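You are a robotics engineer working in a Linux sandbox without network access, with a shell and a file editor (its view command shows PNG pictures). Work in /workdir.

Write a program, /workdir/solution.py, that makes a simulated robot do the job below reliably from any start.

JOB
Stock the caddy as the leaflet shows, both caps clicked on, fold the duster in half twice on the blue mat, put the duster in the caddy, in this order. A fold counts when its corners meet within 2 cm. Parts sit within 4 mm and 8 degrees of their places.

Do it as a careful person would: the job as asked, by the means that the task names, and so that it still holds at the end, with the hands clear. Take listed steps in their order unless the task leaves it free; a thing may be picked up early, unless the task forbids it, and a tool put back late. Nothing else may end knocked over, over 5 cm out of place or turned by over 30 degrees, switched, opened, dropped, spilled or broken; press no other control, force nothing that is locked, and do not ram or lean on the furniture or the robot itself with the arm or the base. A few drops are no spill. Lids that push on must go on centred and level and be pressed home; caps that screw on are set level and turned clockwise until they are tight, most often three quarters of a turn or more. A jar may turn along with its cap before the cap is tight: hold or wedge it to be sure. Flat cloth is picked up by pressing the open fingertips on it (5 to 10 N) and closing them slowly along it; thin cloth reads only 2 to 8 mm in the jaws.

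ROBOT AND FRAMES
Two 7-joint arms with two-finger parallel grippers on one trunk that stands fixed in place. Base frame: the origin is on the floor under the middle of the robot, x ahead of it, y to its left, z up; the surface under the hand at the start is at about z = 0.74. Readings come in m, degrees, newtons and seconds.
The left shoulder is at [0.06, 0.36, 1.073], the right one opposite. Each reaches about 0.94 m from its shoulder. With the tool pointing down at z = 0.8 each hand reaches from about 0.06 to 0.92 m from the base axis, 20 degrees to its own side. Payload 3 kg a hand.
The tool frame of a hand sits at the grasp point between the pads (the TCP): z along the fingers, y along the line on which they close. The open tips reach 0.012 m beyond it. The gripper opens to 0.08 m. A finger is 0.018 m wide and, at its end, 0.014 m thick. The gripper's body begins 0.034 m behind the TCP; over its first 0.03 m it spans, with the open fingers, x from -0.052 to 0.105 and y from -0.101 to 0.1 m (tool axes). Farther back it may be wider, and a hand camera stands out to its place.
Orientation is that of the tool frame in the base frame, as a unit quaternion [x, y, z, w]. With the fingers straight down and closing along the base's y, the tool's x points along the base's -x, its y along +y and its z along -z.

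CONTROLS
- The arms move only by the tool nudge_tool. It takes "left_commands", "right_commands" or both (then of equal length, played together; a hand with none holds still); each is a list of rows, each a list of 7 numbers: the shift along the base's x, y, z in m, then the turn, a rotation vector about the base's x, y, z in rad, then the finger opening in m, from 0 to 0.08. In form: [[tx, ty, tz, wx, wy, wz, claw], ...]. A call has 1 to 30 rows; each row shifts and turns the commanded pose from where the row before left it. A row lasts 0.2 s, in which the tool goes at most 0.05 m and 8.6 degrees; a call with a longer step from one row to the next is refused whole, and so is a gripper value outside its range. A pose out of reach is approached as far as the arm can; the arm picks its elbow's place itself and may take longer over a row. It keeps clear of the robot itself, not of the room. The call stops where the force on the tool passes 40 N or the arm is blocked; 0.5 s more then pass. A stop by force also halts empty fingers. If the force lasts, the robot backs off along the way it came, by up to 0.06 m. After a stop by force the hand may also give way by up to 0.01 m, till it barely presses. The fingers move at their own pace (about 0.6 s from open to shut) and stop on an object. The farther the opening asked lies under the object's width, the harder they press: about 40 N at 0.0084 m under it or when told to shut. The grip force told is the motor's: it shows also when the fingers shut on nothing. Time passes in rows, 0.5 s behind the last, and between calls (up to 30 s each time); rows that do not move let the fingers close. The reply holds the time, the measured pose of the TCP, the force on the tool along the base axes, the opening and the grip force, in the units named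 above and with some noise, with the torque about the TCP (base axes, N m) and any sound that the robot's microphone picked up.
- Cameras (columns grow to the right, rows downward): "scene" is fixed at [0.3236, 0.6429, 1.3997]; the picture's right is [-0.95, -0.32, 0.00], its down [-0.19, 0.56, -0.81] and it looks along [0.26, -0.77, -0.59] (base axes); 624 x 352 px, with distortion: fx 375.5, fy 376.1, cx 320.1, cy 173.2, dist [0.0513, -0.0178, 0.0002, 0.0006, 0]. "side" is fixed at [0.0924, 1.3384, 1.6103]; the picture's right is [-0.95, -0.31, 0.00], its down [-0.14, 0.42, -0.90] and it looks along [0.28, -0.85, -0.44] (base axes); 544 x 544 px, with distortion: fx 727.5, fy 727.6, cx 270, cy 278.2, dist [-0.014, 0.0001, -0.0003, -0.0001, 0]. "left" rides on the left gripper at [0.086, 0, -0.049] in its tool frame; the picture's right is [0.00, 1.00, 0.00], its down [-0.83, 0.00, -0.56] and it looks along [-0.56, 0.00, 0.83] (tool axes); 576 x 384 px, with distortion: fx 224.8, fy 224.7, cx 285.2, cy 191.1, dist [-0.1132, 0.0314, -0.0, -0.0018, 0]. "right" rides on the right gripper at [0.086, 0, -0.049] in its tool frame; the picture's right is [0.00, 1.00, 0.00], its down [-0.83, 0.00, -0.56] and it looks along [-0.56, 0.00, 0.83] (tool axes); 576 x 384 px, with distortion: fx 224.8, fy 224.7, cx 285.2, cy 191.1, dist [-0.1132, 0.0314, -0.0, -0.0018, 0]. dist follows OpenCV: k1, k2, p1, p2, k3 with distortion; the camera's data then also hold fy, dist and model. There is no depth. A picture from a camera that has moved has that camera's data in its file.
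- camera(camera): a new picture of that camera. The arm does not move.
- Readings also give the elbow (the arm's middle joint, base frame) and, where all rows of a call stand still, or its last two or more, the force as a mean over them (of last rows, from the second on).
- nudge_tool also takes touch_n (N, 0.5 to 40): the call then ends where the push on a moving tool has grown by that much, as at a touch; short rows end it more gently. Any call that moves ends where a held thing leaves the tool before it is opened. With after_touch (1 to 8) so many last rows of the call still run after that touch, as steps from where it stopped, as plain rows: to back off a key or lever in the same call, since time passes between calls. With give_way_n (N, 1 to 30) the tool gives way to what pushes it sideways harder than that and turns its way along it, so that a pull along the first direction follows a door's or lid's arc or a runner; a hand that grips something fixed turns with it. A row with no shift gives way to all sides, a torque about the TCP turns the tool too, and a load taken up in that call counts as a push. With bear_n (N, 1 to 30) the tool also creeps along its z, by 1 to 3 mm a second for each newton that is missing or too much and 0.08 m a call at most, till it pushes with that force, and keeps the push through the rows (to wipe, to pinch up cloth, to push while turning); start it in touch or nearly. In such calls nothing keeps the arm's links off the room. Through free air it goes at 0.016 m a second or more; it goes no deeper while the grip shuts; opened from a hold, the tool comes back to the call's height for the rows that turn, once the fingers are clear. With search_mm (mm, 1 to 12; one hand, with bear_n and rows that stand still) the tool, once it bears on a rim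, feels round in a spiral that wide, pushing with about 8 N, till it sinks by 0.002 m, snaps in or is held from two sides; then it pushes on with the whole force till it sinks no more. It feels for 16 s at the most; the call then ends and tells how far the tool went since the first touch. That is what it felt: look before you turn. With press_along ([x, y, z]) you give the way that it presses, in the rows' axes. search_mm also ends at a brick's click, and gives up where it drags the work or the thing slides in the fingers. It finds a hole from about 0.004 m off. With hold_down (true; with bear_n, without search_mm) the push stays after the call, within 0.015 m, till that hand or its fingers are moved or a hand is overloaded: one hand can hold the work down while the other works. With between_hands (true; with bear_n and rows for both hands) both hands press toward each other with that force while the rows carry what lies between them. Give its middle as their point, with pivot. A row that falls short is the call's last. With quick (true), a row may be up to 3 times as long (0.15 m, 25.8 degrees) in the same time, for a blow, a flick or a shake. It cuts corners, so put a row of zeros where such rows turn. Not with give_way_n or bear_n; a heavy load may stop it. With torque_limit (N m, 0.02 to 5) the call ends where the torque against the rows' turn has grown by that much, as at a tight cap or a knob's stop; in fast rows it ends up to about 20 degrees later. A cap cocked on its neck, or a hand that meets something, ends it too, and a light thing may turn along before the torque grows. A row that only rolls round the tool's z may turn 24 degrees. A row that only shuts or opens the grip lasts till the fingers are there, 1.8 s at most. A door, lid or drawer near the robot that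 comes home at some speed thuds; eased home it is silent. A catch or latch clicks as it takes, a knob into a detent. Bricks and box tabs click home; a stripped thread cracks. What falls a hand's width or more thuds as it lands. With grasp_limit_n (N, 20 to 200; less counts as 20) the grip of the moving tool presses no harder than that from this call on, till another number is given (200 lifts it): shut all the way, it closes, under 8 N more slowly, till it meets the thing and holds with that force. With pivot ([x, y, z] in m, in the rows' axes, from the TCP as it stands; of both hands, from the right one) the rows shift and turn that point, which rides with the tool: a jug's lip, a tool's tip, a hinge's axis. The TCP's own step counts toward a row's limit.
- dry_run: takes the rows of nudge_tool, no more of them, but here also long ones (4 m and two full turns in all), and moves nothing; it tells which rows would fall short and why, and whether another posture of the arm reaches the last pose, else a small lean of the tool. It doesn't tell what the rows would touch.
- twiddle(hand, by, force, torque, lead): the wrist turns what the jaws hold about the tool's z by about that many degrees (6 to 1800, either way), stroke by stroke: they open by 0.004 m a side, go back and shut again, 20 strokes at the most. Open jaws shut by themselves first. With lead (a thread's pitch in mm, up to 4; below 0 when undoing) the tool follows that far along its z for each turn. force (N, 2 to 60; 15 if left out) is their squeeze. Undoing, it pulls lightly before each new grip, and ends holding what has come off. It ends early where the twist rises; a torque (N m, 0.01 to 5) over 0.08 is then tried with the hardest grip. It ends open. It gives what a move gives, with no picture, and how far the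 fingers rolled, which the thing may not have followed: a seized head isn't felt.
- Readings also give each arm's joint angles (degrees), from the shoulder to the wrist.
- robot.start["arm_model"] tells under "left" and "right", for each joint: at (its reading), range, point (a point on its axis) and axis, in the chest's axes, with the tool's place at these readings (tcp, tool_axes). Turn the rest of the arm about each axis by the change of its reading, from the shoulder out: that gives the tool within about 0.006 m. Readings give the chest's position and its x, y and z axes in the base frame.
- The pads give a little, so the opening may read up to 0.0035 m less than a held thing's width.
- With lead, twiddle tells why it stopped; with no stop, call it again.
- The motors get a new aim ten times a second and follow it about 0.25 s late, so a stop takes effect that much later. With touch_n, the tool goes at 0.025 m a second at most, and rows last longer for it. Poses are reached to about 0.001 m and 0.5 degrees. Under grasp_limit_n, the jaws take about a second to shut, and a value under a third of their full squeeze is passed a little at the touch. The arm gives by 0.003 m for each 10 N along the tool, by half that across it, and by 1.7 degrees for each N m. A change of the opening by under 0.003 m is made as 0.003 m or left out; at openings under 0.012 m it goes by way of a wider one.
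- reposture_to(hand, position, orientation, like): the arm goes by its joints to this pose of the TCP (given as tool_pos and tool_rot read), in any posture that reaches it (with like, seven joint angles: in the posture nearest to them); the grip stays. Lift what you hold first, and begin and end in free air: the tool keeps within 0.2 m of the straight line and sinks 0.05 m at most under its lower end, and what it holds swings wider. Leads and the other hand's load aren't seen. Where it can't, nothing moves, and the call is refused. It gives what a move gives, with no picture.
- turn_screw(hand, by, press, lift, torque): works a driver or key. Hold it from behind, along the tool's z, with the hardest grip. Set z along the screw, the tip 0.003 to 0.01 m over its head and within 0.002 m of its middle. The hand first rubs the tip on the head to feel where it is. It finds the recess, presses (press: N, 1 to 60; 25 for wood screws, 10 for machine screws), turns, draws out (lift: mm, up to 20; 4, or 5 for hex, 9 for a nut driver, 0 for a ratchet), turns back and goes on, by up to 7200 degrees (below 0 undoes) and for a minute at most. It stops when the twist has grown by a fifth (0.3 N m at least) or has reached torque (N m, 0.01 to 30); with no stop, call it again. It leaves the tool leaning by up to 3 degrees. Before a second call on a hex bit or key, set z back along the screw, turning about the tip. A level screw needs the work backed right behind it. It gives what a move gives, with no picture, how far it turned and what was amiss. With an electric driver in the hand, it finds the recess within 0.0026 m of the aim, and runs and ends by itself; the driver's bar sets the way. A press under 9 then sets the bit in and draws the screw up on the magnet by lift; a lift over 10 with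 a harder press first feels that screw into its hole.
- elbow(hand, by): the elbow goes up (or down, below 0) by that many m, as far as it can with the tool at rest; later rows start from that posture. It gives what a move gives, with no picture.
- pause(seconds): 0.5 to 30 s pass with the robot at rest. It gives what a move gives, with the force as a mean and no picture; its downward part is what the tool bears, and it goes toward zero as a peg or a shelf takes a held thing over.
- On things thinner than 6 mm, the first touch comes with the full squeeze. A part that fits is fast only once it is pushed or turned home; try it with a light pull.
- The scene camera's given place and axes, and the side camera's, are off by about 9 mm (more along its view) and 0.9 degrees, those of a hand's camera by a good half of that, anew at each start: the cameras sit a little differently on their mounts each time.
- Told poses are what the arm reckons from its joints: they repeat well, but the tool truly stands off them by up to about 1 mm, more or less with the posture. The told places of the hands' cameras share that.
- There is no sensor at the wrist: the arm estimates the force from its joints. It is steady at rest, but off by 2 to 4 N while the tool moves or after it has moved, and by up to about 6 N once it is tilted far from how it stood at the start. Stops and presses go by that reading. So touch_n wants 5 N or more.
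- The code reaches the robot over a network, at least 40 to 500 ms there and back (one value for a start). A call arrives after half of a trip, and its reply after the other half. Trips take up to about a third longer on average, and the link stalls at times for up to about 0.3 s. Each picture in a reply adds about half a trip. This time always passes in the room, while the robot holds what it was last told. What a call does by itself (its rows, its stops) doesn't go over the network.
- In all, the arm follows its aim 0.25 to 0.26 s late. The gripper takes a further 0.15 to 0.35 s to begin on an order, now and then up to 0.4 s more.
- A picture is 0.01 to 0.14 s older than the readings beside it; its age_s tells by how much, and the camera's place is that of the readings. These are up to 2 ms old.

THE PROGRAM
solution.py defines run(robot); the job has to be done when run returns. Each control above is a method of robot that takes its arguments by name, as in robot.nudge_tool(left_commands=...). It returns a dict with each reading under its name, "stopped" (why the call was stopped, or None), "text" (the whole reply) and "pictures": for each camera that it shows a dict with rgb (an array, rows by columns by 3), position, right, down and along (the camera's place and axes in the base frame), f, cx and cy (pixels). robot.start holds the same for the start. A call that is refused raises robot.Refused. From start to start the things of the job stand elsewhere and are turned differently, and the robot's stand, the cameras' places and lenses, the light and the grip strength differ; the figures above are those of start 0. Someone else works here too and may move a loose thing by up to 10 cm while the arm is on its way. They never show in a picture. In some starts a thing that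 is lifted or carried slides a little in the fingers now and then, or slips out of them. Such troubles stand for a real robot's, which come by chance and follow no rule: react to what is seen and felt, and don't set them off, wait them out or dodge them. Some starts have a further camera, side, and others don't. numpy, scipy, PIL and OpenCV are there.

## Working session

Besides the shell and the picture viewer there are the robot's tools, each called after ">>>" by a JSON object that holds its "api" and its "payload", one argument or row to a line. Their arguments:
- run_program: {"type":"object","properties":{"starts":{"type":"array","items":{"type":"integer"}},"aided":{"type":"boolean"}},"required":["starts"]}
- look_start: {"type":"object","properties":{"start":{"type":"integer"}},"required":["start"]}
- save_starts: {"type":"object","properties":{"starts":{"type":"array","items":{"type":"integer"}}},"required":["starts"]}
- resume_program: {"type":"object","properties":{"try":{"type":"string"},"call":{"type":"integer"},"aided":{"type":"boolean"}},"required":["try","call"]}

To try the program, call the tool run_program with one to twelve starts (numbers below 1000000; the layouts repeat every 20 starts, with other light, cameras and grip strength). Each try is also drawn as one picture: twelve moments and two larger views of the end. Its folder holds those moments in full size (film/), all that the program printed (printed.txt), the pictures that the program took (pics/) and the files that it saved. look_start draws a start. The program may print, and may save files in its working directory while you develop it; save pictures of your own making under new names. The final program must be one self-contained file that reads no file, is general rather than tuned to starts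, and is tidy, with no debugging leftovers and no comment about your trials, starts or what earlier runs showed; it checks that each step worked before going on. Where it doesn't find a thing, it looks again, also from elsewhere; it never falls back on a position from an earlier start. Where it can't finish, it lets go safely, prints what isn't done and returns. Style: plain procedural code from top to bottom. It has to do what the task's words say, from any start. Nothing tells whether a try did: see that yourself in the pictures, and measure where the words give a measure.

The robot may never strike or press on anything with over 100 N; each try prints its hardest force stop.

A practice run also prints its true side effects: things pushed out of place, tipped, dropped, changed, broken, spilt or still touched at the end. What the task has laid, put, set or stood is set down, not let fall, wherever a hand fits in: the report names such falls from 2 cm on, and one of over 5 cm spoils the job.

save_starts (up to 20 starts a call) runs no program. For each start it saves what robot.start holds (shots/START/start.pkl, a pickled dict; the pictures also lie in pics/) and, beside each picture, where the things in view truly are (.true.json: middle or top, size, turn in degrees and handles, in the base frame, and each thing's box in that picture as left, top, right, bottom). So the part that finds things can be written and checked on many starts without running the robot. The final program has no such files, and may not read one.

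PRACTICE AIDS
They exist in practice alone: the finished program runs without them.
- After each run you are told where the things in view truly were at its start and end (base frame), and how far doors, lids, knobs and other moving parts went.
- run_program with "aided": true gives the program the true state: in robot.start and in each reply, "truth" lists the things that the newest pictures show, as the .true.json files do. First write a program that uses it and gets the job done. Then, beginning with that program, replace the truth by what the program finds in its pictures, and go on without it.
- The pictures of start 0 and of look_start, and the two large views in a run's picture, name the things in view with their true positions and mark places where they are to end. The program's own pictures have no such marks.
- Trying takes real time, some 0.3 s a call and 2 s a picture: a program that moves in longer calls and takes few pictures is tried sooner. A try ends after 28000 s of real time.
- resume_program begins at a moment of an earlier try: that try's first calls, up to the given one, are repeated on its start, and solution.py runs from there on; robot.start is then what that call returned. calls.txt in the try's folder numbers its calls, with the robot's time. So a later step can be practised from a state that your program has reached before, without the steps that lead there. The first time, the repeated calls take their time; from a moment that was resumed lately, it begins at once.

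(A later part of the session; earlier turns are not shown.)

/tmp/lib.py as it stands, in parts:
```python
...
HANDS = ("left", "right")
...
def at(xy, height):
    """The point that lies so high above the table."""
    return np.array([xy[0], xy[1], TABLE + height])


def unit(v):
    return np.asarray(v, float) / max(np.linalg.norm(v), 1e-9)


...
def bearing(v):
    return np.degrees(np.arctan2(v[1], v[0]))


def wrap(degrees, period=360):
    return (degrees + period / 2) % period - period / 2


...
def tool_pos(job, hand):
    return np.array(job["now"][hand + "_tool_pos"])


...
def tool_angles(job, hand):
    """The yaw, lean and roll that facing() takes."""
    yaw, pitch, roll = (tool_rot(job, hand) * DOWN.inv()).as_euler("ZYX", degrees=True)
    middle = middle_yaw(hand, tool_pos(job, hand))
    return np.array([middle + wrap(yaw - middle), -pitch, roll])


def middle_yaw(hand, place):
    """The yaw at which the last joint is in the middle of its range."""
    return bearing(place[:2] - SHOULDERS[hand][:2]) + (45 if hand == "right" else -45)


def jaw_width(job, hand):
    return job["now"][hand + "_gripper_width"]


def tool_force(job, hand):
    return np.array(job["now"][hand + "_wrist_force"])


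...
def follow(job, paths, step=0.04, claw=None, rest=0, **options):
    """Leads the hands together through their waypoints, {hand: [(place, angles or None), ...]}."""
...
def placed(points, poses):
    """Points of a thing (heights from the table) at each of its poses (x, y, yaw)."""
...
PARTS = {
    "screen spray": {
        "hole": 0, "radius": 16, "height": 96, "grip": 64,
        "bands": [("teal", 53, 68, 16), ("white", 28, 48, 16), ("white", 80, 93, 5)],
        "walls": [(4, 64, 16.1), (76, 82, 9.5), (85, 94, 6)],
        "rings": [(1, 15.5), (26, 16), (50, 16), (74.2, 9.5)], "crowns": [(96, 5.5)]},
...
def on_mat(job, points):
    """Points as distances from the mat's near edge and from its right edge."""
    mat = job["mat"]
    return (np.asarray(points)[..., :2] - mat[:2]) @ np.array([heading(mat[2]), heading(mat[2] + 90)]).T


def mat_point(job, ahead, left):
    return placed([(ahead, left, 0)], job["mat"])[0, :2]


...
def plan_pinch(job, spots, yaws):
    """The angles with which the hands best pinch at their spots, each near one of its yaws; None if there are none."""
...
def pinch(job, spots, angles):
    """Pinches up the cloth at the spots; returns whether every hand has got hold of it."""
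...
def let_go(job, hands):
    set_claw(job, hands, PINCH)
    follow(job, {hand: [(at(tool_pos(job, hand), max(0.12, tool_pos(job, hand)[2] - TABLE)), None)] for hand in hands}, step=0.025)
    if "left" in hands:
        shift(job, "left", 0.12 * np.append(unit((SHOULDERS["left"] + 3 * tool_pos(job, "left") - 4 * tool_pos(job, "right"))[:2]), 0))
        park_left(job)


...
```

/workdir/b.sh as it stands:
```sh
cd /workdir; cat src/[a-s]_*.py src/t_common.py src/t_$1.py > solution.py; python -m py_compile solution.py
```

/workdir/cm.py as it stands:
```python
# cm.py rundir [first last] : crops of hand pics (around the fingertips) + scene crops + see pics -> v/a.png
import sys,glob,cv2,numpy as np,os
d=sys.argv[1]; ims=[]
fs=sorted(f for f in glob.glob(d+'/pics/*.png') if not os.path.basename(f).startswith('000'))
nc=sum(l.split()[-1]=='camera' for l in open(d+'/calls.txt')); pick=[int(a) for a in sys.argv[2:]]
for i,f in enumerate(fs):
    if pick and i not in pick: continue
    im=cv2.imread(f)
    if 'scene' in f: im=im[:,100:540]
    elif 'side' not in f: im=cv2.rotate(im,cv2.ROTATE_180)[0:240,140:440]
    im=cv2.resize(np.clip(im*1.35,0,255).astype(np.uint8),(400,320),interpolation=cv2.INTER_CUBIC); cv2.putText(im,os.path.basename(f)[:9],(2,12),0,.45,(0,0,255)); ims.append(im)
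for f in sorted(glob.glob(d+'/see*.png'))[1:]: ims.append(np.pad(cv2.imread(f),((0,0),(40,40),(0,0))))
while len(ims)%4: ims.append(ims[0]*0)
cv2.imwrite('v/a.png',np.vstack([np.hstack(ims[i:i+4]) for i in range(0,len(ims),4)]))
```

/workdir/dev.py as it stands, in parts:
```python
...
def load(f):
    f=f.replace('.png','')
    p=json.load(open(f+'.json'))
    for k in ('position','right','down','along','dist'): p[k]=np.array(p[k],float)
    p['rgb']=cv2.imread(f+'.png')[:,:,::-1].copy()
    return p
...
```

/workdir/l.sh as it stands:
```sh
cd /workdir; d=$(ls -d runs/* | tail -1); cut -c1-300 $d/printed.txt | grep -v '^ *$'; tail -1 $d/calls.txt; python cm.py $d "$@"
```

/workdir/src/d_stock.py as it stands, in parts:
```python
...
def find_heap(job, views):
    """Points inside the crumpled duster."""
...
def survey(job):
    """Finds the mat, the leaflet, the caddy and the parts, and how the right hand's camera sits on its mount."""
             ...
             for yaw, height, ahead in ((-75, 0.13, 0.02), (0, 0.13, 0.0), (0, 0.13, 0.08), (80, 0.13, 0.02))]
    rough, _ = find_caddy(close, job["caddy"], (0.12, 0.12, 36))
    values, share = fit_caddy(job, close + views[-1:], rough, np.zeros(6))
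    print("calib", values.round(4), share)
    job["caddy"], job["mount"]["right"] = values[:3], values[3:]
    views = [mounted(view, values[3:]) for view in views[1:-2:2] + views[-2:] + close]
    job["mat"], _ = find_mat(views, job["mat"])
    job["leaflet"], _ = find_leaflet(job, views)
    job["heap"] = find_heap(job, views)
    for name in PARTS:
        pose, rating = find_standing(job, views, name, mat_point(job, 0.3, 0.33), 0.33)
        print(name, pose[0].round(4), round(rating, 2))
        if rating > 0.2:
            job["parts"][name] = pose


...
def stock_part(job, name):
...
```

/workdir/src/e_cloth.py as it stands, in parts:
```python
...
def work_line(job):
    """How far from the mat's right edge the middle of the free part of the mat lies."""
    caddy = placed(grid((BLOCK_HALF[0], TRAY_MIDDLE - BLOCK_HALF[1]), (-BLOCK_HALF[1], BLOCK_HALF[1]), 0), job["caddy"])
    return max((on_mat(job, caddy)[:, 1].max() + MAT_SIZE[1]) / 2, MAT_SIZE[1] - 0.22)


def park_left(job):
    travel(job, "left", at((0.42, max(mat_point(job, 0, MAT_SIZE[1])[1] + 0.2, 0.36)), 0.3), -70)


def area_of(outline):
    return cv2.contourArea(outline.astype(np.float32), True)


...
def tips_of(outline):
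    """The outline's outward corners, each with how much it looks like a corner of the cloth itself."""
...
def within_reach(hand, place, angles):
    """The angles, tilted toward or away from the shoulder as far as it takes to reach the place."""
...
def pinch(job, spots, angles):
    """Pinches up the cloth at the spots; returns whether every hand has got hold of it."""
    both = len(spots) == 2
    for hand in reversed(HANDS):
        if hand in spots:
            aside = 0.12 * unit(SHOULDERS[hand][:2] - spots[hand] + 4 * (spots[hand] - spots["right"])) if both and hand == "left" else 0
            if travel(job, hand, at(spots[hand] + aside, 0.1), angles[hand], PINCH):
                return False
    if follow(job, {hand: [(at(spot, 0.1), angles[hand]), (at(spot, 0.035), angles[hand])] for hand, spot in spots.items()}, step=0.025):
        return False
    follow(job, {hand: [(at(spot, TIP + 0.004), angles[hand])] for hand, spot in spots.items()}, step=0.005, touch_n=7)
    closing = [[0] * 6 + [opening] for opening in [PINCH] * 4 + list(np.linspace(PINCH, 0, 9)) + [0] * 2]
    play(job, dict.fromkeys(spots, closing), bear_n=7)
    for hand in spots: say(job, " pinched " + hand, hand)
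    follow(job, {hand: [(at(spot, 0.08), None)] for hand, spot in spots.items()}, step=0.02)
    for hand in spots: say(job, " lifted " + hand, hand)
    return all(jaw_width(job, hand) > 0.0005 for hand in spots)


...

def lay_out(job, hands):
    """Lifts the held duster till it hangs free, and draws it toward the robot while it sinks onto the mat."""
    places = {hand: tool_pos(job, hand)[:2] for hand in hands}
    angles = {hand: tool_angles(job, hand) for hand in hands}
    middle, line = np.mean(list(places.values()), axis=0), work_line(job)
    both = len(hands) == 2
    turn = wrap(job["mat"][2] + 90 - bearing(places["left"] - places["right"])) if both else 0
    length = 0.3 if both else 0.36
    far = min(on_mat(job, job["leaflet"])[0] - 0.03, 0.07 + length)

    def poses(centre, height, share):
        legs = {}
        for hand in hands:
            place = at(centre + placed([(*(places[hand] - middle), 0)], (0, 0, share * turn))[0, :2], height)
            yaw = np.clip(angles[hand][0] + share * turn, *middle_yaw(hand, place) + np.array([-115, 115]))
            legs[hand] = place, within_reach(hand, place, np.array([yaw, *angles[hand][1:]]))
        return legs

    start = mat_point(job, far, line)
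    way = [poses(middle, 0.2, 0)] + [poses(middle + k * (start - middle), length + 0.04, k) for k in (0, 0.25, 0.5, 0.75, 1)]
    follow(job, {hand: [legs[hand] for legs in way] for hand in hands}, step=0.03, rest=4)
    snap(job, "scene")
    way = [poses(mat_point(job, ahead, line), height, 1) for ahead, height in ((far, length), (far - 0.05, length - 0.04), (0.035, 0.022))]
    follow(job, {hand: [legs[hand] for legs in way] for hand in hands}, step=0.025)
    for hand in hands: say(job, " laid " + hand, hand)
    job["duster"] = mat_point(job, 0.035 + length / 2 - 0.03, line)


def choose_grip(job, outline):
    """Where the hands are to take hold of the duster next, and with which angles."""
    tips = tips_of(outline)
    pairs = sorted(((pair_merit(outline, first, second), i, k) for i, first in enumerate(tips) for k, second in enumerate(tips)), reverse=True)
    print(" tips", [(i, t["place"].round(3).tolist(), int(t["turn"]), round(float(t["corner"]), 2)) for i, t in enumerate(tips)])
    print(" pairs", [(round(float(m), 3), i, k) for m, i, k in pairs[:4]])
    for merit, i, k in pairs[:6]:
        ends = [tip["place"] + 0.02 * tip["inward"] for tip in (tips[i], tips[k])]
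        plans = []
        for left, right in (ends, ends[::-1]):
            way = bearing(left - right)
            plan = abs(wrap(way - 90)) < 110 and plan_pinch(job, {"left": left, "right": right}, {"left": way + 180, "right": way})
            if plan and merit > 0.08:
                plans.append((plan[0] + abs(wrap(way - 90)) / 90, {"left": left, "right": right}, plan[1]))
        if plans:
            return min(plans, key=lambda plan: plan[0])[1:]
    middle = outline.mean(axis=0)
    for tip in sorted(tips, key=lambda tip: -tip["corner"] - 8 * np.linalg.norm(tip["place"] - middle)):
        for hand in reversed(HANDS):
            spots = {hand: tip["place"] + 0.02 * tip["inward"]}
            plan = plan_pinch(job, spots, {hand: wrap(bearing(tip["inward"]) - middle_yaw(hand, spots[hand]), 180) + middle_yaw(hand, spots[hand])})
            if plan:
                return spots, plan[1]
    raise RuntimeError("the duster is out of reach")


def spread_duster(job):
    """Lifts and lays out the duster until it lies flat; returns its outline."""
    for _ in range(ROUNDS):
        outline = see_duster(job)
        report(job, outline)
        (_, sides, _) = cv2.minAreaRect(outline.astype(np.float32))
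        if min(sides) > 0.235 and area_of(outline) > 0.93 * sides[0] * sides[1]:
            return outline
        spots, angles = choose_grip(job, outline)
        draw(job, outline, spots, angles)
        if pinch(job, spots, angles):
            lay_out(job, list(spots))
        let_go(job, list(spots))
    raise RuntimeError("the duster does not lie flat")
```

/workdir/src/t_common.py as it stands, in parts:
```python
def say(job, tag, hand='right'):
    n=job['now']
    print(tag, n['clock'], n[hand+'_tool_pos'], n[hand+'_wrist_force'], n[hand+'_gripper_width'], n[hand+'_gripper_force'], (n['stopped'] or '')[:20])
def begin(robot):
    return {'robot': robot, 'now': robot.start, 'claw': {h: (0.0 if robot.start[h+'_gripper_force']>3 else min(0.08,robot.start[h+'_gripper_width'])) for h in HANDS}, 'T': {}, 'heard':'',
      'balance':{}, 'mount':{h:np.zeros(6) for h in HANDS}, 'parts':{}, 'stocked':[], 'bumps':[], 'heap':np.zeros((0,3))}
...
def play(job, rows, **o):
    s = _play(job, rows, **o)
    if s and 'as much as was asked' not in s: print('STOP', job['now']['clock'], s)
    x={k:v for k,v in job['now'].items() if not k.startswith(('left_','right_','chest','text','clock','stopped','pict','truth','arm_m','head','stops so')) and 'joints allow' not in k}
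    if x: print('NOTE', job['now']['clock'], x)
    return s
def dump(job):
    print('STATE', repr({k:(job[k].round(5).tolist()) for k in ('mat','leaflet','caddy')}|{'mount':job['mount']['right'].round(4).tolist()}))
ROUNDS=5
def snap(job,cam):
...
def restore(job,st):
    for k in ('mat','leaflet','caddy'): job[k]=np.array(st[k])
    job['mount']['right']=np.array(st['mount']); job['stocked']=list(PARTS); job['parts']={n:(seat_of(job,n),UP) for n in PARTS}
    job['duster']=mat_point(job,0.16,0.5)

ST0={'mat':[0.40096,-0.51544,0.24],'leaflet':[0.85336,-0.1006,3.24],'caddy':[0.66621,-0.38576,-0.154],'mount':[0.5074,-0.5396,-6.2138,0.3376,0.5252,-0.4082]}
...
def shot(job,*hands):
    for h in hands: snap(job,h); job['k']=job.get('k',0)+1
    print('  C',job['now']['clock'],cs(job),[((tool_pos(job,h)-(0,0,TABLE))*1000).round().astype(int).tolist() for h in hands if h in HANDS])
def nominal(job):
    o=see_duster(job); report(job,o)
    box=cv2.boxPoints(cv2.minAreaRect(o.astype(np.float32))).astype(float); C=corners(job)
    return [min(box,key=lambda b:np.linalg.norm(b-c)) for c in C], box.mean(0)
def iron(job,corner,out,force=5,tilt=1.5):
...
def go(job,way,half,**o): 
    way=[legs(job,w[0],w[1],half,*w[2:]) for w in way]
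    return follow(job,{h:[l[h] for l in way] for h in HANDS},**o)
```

View /workdir/v/a.png

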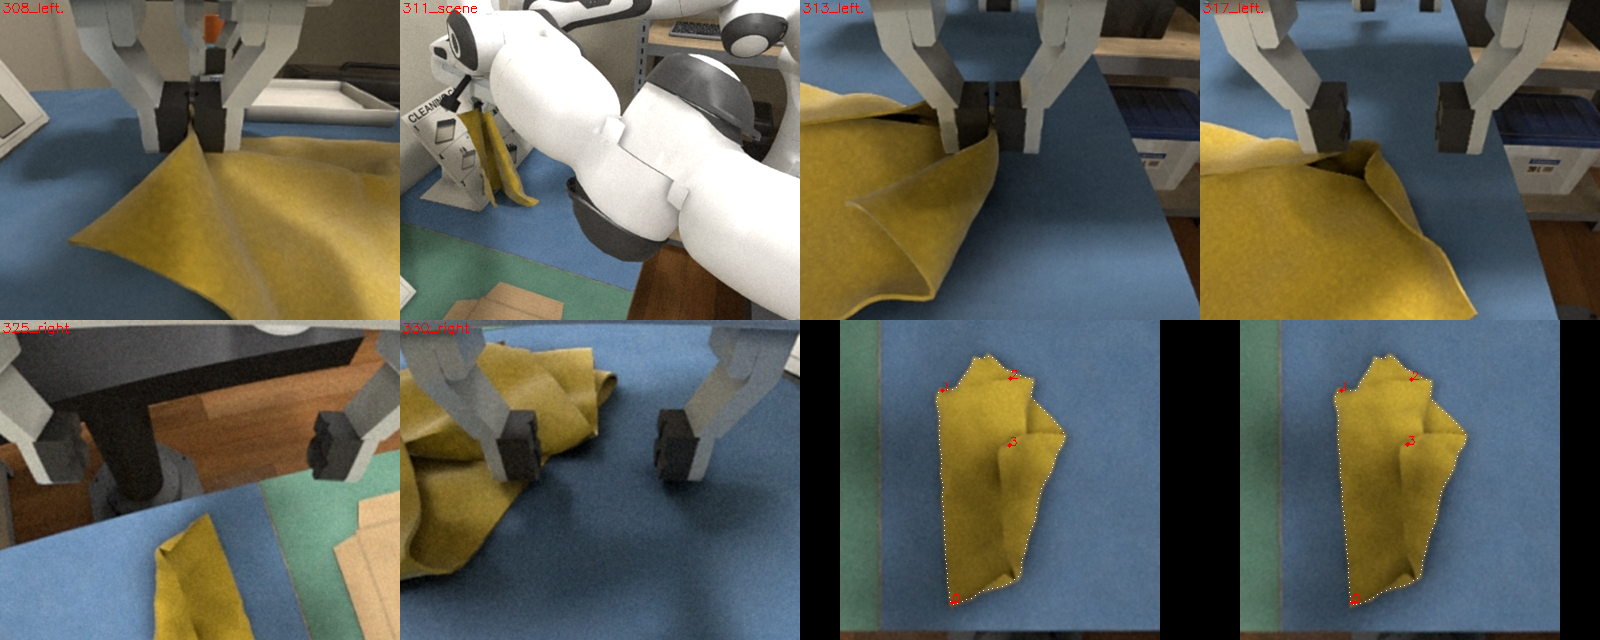

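```bash
cd /workdir && sed -n 250,266p runs/018_start0/calls.txt; ls runs/018_start0/film; python - <<'EOF'
import cv2,glob,numpy as np
f=sorted(glob.glob('/workdir/runs/018_start0/pics/*.png'))
print([x.split('/')[-1] for x in f])
a=cv2.imread('/workdir/runs/018_start0/see01.png')
b=cv2.rotate(cv2.imread('/workdir/runs/018_start0/pics/308_left.png'),cv2.ROTATE_180)[30:190,190:390]
c=cv2.rotate(cv2.imread('/workdir/runs/018_start0/pics/317_left.png'),cv2.ROTATE_180)[30:190,190:390]
cv2.imwrite('/workdir/v/a.png',np.hstack([cv2.resize(a,(480,480))]+[cv2.resize(np.clip(x*1.8,0,255).astype(np.uint8),(600,480),interpolation=cv2.INTER_CUBIC) for x in (b,c)]))
EOF
```

```text
250 548.8 s camera
251 550.6 s nudge_tool
252 550.7 s camera
253 556.8 s nudge_tool
254 561.0 s nudge_tool
255 563.3 s nudge_tool
256 564.7 s nudge_tool
257 574.9 s nudge_tool
258 576.3 s nudge_tool
259 576.4 s camera
260 581.2 s nudge_tool
261 581.3 s camera
262 586.2 s nudge_tool
263 586.3 s camera
264 587.7 s nudge_tool
265 589.3 s nudge_tool
266 590.3 s nudge_tool
00_439s.png
01_463s.png
02_463s.png
03_489s.png
04_516s.png
05_549s.png
06_549s.png
07_581s.png
08_581s.png
09_613s.png
10_613s.png
11_627s.png
['299_right.png', '301_right.png', '308_left.png', '311_scene.png', '313_left.png', '317_left.png', '323_right.png', '325_right.png', '330_right.png', '332_right.png', '335_right.png']
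```

View /workdir/v/a.png

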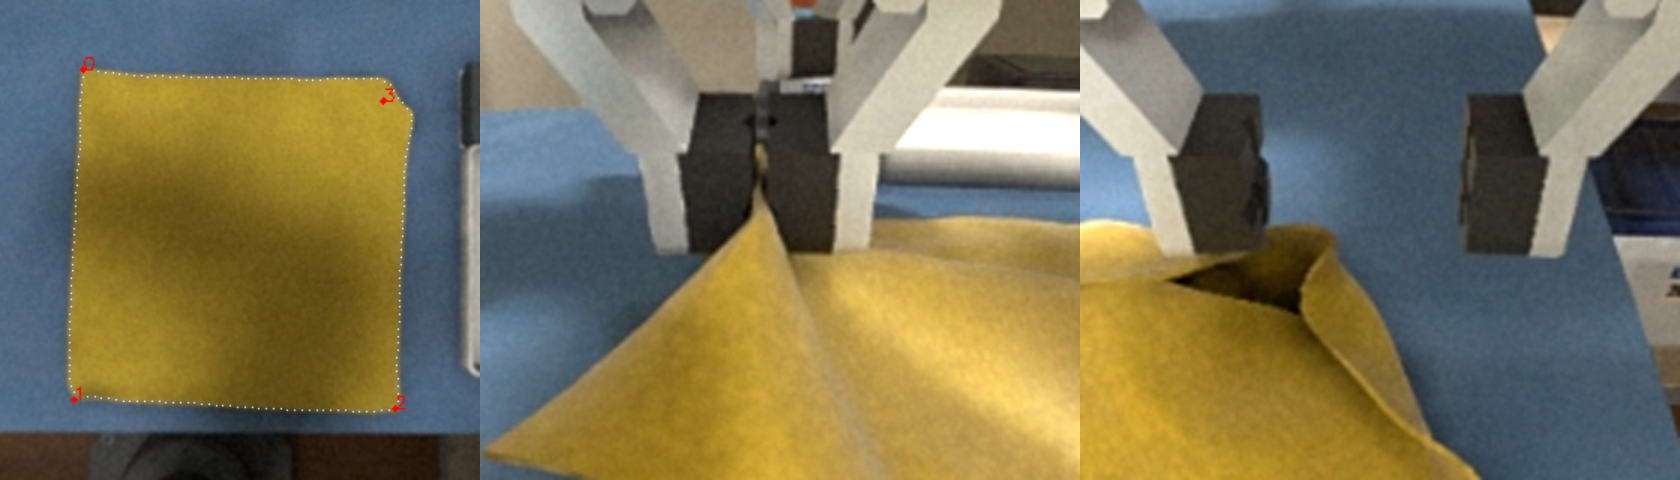

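```bash
cd /workdir && cat >> src/t_common.py <<'EOF'
def press_open(job,hands,wide=0.04):
    follow(job,{h:[(at(tool_pos(job,h),0.012),None)] for h in hands},step=0.005,touch_n=6)
    play(job, dict.fromkeys(hands,[[0]*6+[o] for o in [0,0]+list(np.linspace(0.012,wide,8))]), bear_n=4); shot(job,*hands)
    follow(job, {hand: [(at(tool_pos(job, hand), 0.06), None)] for hand in hands}, step=0.02)
    let_go(job,hands)
def grab(job,spots,yaws):
    a=plan_pinch(job,spots,yaws)[1]; print(a)
    if not pinch(job,spots,a): raise RuntimeError('pinch')
EOF
cat > src/t_fold.py <<'EOF'

def run(robot):
    job = begin(robot); restore(job,ST0)
    job['duster']=np.array([0.567,-0.018])
    try:
        N,m=nominal(job)
        spots={'left':N[0]+0.02*unit(m-N[0]),'right':N[3]+0.035*unit(m-N[3])}
        grab(job,spots,{'left':-90,'right':90}); shot(job,'right')
        far=on_mat(job,job['leaflet'])[0]-0.04
        half=np.linalg.norm(spots['left']-spots['right'])/2
        go(job,[(0.28,0.3),(far,0.3)],half,step=0.03,rest=4)
        go(job,[(far,0.265),(0.26,0.22),(0.06,0.025)],half,step=0.025)
        press_open(job,HANDS)
        N,m=nominal(job)
        iron(job,N[3],unit(N[3]-m))
        N,m=nominal(job)
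        spots={'left':N[1]+0.02*unit(m-N[1]),'right':N[2]+0.02*unit(m-N[2])}
        goals={'left':N[0]+0.02*unit(m-N[0]),'right':N[3]+0.02*unit(m-N[3])}
        grab(job,spots,{'left':-90,'right':90})
        follow(job,{h:[(at(spots[h]+k*(goals[h]-spots[h]),z),None) for k,z in ((.25,.09),(.5,.125),(.75,.09),(1,.025))] for h in HANDS},step=0.02); shot(job,'left','right')
        press_open(job,HANDS)
        nominal(job)
    except RuntimeError as e: print('FAILED',e)
    print(' '*2500)
EOF
sh b.sh fold
```

```text
(no output)
```

>>> {"api": "resume_program", "payload": {
  "try": "016_start0",
  "call": 204,
  "aided": true
}}

```text
start 0: the program ran to its end; ended at 556 s after 51 calls; force stops 0; side effects: none; picture: runs/019_start0/film.png
truly, at the start (base frame, m): screen spray middle [0.549, -0.174, 0.788], turned -157.0 degrees; swab tube middle [0.684, -0.127, 0.775], turned -128.0 degrees; dusting brush middle [0.543, -0.12, 0.777], turned 13.0 degrees; key cleaner middle [0.614, -0.233, 0.78], turned -129.0 degrees; spray cap middle [0.63, -0.159, 0.753], turned -90.0 degrees; tube cap middle [0.448, -0.2, 0.748], turned 142.0 degrees; duster middle [0.535, -0.015, 0.761], its own corners [[0.499, -0.024, 0.741], [0.554, -0.106, 0.741], [0.501, -0.079, 0.779], [0.604, 0.065, 0.741]], 18% lying open; blue mat top [0.747, -0.157, 0.74], turned -90.0 degrees; caddy top [0.542, -0.386, 0.744], turned -90.0 degrees; caddy middle [0.574, -0.386, 0.752], turned -90.0 degrees; keyboard middle [0.29, -0.708, 1.044], turned -180.0 degrees
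truly, at the end (base frame, m): screen spray middle [0.666, -0.321, 0.792], turned -160.0 degrees; swab tube middle [0.667, -0.372, 0.779], turned -135.0 degrees; dusting brush middle [0.666, -0.417, 0.781], turned 11.0 degrees; key cleaner middle [0.667, -0.457, 0.784], turned -136.0 degrees; spray cap middle [0.666, -0.321, 0.831], turned -105.0 degrees; tube cap middle [0.667, -0.372, 0.815], turned 141.0 degrees; duster middle [0.509, -0.025, 0.745], its own corners [[0.474, 0.112, 0.741], [0.434, 0.096, 0.746], [0.441, -0.161, 0.751], [0.462, -0.156, 0.744]], 51% lying open; blue mat top [0.747, -0.157, 0.74], turned -90.0 degrees; caddy top [0.542, -0.386, 0.744], turned -90.0 degrees; postal box right lid wing middle [0.49, 0.394, 0.741], turned to 0.0 degrees (shut 90.0, open 0.0); postal box right back ear middle [0.48, 0.5, 0.741], turned to 0.0 degrees (shut 90.0, open 0.0); postal box lid middle [0.602, 0.397, 0.741], turned to 0.0 degrees (shut 90.0, open 0.0); postal box back wall middle [0.602, 0.499, 0.741], turned to -0.0 degrees (shut 90.0, open 0.0); postal box lid flap middle [0.602, 0.3, 0.741], turned to 0.0 degrees (shut 90.0, open 0.0); postal box right side middle [0.48, 0.607, 0.741], turned to 0.0 degrees (shut 90.0, open 0.0); postal box middle [0.602, 0.607, 0.741], turned -180.0 degrees
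truly, parts that move: postal box right lid wing turns from 90 (shut) to 0 (open) degrees: 0 at the start, 0 to 0 on the way, 0 at the end; postal box right back ear turns from 90 (shut) to 0 (open) degrees: 0 at the start, 0 to 0 on the way, 0 at the end; postal box lid turns from 90 (shut) to 0 (open) degrees: 0 at the start, 0 to 0 on the way, 0 at the end; postal box back wall turns from 90 (shut) to 0 (open) degrees: -0 at the start, -0 to -0 on the way, -0 at the end; postal box lid flap turns from 90 (shut) to 0 (open) degrees: 0 at the start, 0 to 0 on the way, 0 at the end; postal box right side turns from 90 (shut) to 0 (open) degrees: 0 at the start, 0 to 0 on the way, 0 at the end; postal box left lid wing turns from 90 (shut) to 0 (open) degrees: 0 at the start, 0 to 0 on the way, 0 at the end; postal box left back ear turns from 90 (shut) to 0 (open) degrees: 0 at the start, 0 to 0 on the way, 0 at the end
```

```bash
cd /workdir; python - <<'EOF'
s=open('cm.py').read()
s=s.replace("    if pick and i not in pick: continue\n","    if pick and i not in pick: continue\n    import json; J=json.load(open(f[:-4]+'.json'))\n    if not pick and J['along'][2]<-0.97 and J['position'][2]>0.95: continue\n")
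open('cm.py','w').write(s)
EOF
sh l.sh
```

```text
SEE 1 440.2 area 0.0717 [0.277 0.272] 0.95 0.753 (709 112 11) (436 110 1) (426 -145 10) (675 -137 1)
{'left': array([-90.,   0.]), 'right': array([90.,  0.])}
 pinched left 460.3 [0.6951, 0.1005, 0.7541] [0.7, -3.1, 5.9] 0.0022 40.3 
 pinched right 460.3 [0.6717, -0.136, 0.7525] [-0.4, -0.2, 5.8] 0.0021 33.4 
 lifted left 461.7 [0.6951, 0.1009, 0.8167] [0.1, -1.5, 0.3] 0.0022 40.2 
 lifted right 461.7 [0.6705, -0.1358, 0.8164] [0.7, 1.3, -1.1] 0.002 32.5 
  C 461.7 (696 113 63) (466 119 1) (445 -140 7) (671 -137 63) [[670, -136, 76]]
  C 480.1 (446 110 13) (702 98 12) (695 -170 1) (472 -139 1) [[458, 100, 19], [459, -137, 13]]
SEE 2 494.0 area 0.0715 [0.276 0.269] 0.95 0.764 (445 110 13) (702 98 12) (695 -170 1) (461 -138 12)
  C 505.2 (445 108 14) (702 98 12) (696 -170 1) (435 -156 10) [[464, -127, 13]]
  C 507.2 (445 108 14) (702 98 12) (696 -170 1) (435 -155 17) [[450, -142, 13]]
SEE 3 512.4 area 0.0722 [0.275 0.27 ] 0.95 0.757 (445 108 14) (702 98 12) (696 -170 1) (434 -155 17)
{'left': array([-90.,   0.]), 'right': array([90.,  0.])}
 pinched left 532.2 [0.69, 0.0893, 0.7542] [-1.2, -1.6, 6.8] 0.0023 40.4 
 pinched right 532.2 [0.6822, -0.1565, 0.7526] [0.4, -0.1, 6.7] 0.0022 39.7 
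 lifted left 533.6 [0.69, 0.0888, 0.8165] [-0.1, -0.9, 0.8] 0.0023 40.2 
 lifted right 533.6 [0.6822, -0.1577, 0.8163] [0.0, -0.3, -1.5] 0.0022 39.9 
  C 537.7 (461 112 2) (449 100 25) (439 -161 13) (445 -158 1) [[449, 97, 25], [440, -150, 25]]
  C 542.4 (478 112 1) (459 98 15) (456 -161 2) (465 -156 1) [[448, 98, 15], [440, -149, 14]]
SEE 4 556.2 area 0.0383 [0.283 0.148] 0.51 0.76 (474 112 1) (434 96 6) (441 -161 11) (462 -156 4)
255 556.3 s camera
```

View /workdir/v/a.png

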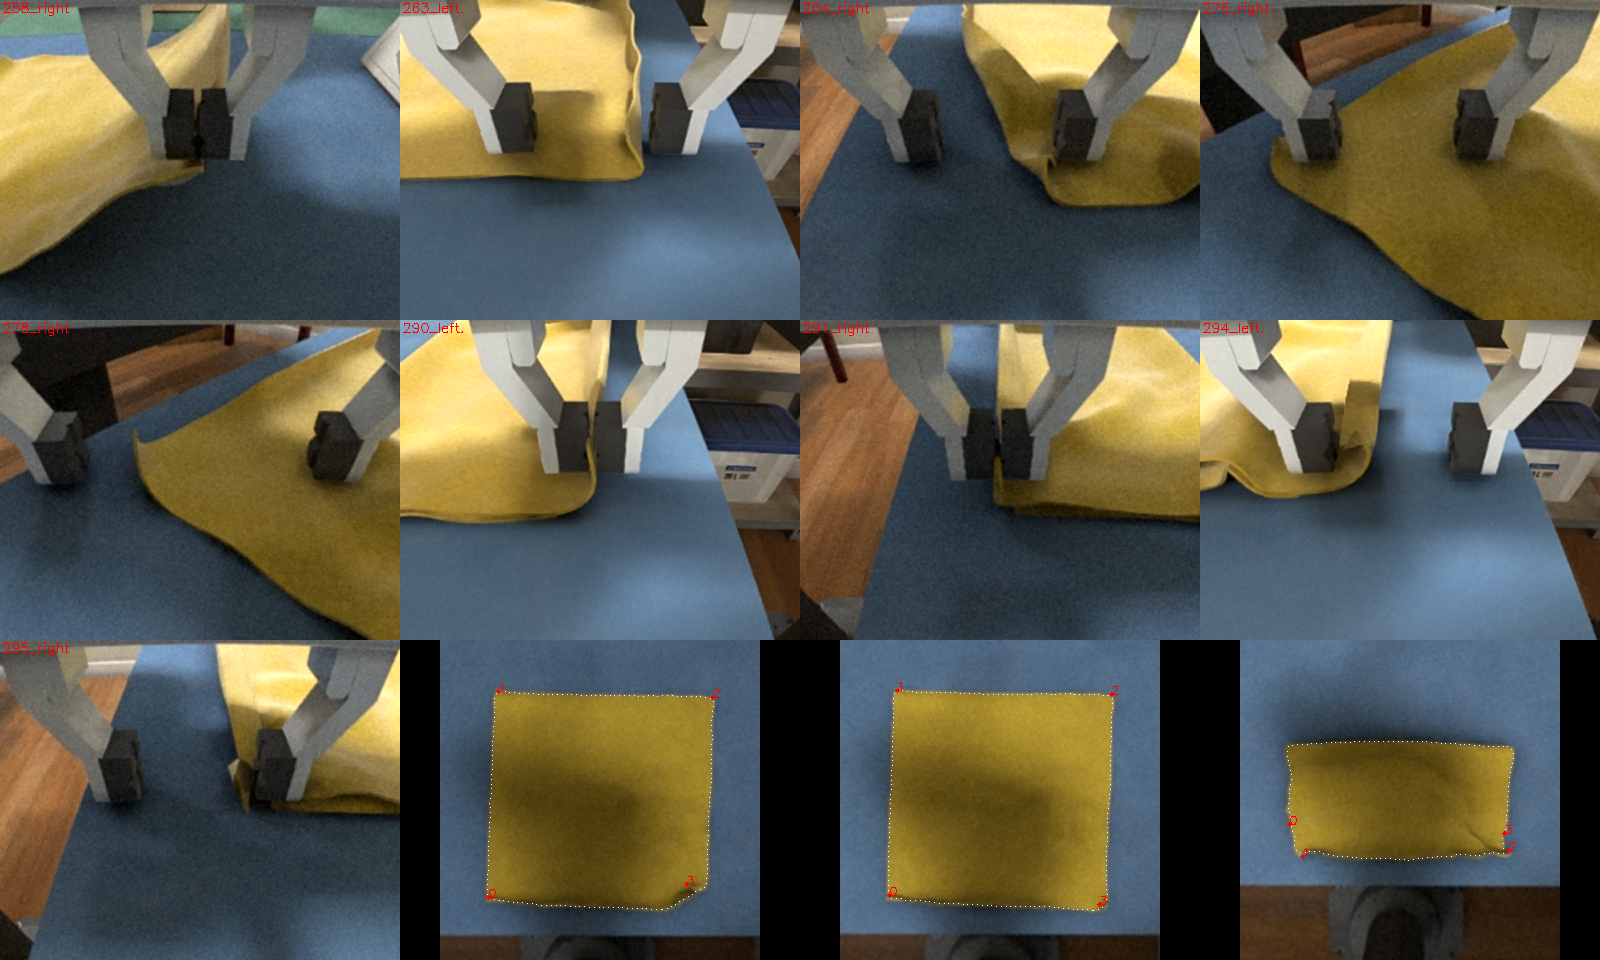

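```bash
cd /workdir && python - <<'EOF'
s=open('src/e_cloth.py').read()
a=s.index('def lay_out'); b=s.index('def choose_grip')
s=s[:a]+'''def lay_out(job, hands):
    """Lifts the held duster till it hangs free, and draws it toward the robot while it sinks onto the mat."""
    angles = {hand: tool_angles(job, hand) for hand in hands}
    middle, line = np.mean([tool_pos(job, hand)[:2] for hand in hands], axis=0), work_line(job)
    offsets = {hand: tool_pos(job, hand)[:2] - middle for hand in hands}
    both = len(hands) == 2
    turn = wrap(job["mat"][2] + 90 - bearing(offsets["left"])) if both else 0
    length = 0.27 if both else 0.34
    far = min(on_mat(job, job["leaflet"])[0] - 0.03, 0.15 + length)

    def poses(centre, height, share=1):
        legs = {}
        for hand in hands:
            place = at(centre + placed([(*offsets[hand], 0)], (0, 0, share * turn))[0, :2], height)
            yaw = np.clip(angles[hand][0] + share * turn, *middle_yaw(hand, place) + np.array([-115, 115]))
            legs[hand] = place, within_reach(hand, place, np.array([yaw, *angles[hand][1:]]))
        return legs

    def go(way, **options):
        return follow(job, {hand: [legs[hand] for legs in way] for hand in hands}, **options)

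    start = mat_point(job, 0.25, line)
    go([poses(middle, 0.2, 0)] + [poses(middle + k * (start - middle), length + 0.06, k) for k in (0, 0.25, 0.5, 0.75, 1)], step=0.03)
    if both:
        offsets = {hand: 0.123 * unit(offset) for hand, offset in offsets.items()}
        go([poses(start, length + 0.06)], step=0.003, touch_n=6)
        half = np.linalg.norm(tool_pos(job, "left") - tool_pos(job, "right")) / 2 - 0.003
        offsets = {hand: half * unit(offset) for hand, offset in offsets.items()}
        print("  stretched", round(2 * half, 3), [jaw_width(job, hand) for hand in hands], [tool_force(job, hand)[1] for hand in hands])
    go([poses(mat_point(job, far, line), length + 0.04)], step=0.03, rest=4)
    shot(job, *hands)
    go([poses(mat_point(job, ahead, line), height) for ahead, height in ((far - 0.01, length), (length - 0.015, length - 0.05), (0.06, 0.028))], step=0.025)
    job["duster"] = mat_point(job, 0.03 + length / 2, line)


'''+s[b:]
s=s.replace('''    for hand in spots: say(job, " pinched " + hand, hand)\n''','').replace('''    for hand in spots: say(job, " lifted " + hand, hand)\n''','''    print("  pinched", job["now"]["clock"], [jaw_width(job, hand) for hand in spots])\n''')
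s=s.replace('''area_of(outline) > 0.93 * sides[0] * sides[1]:''','''area_of(outline) > 0.93 * sides[0] * sides[1] and sum(tip["turn"] > 70 for tip in tips_of(outline)) == 4:''')
s=s.replace('''    print(" tips",''','''    if 0: print(" tips",''')
open('src/e_cloth.py','w').write(s)
s=open('src/d_stock.py').read()
s=s.replace('''    job["heap"] = find_heap(job, views)\n''','''    job["heap"] = find_heap(job, views)\n    job["duster"] = job["heap"].mean(axis=0)[:2] if len(job["heap"]) else mat_point(job, 0.2, 0.5)\n''')
open('src/d_stock.py','w').write(s)
EOF
sed -i 's/^ROUNDS=5/ROUNDS=7/' src/t_common.py
cat > src/t_all.py <<'EOF'

def run(robot):
    job = begin(robot)
    try:
        survey(job)
        for name in PARTS:
            stock_part(job, name)
        dump(job); print('STOCKED', job['now']['clock'])
        park_left(job)
        spread_duster(job)
    except RuntimeError as e: print('FAILED', e)
    print(' '*2500)
EOF
sh b.sh all
```

```text
(no output)
```

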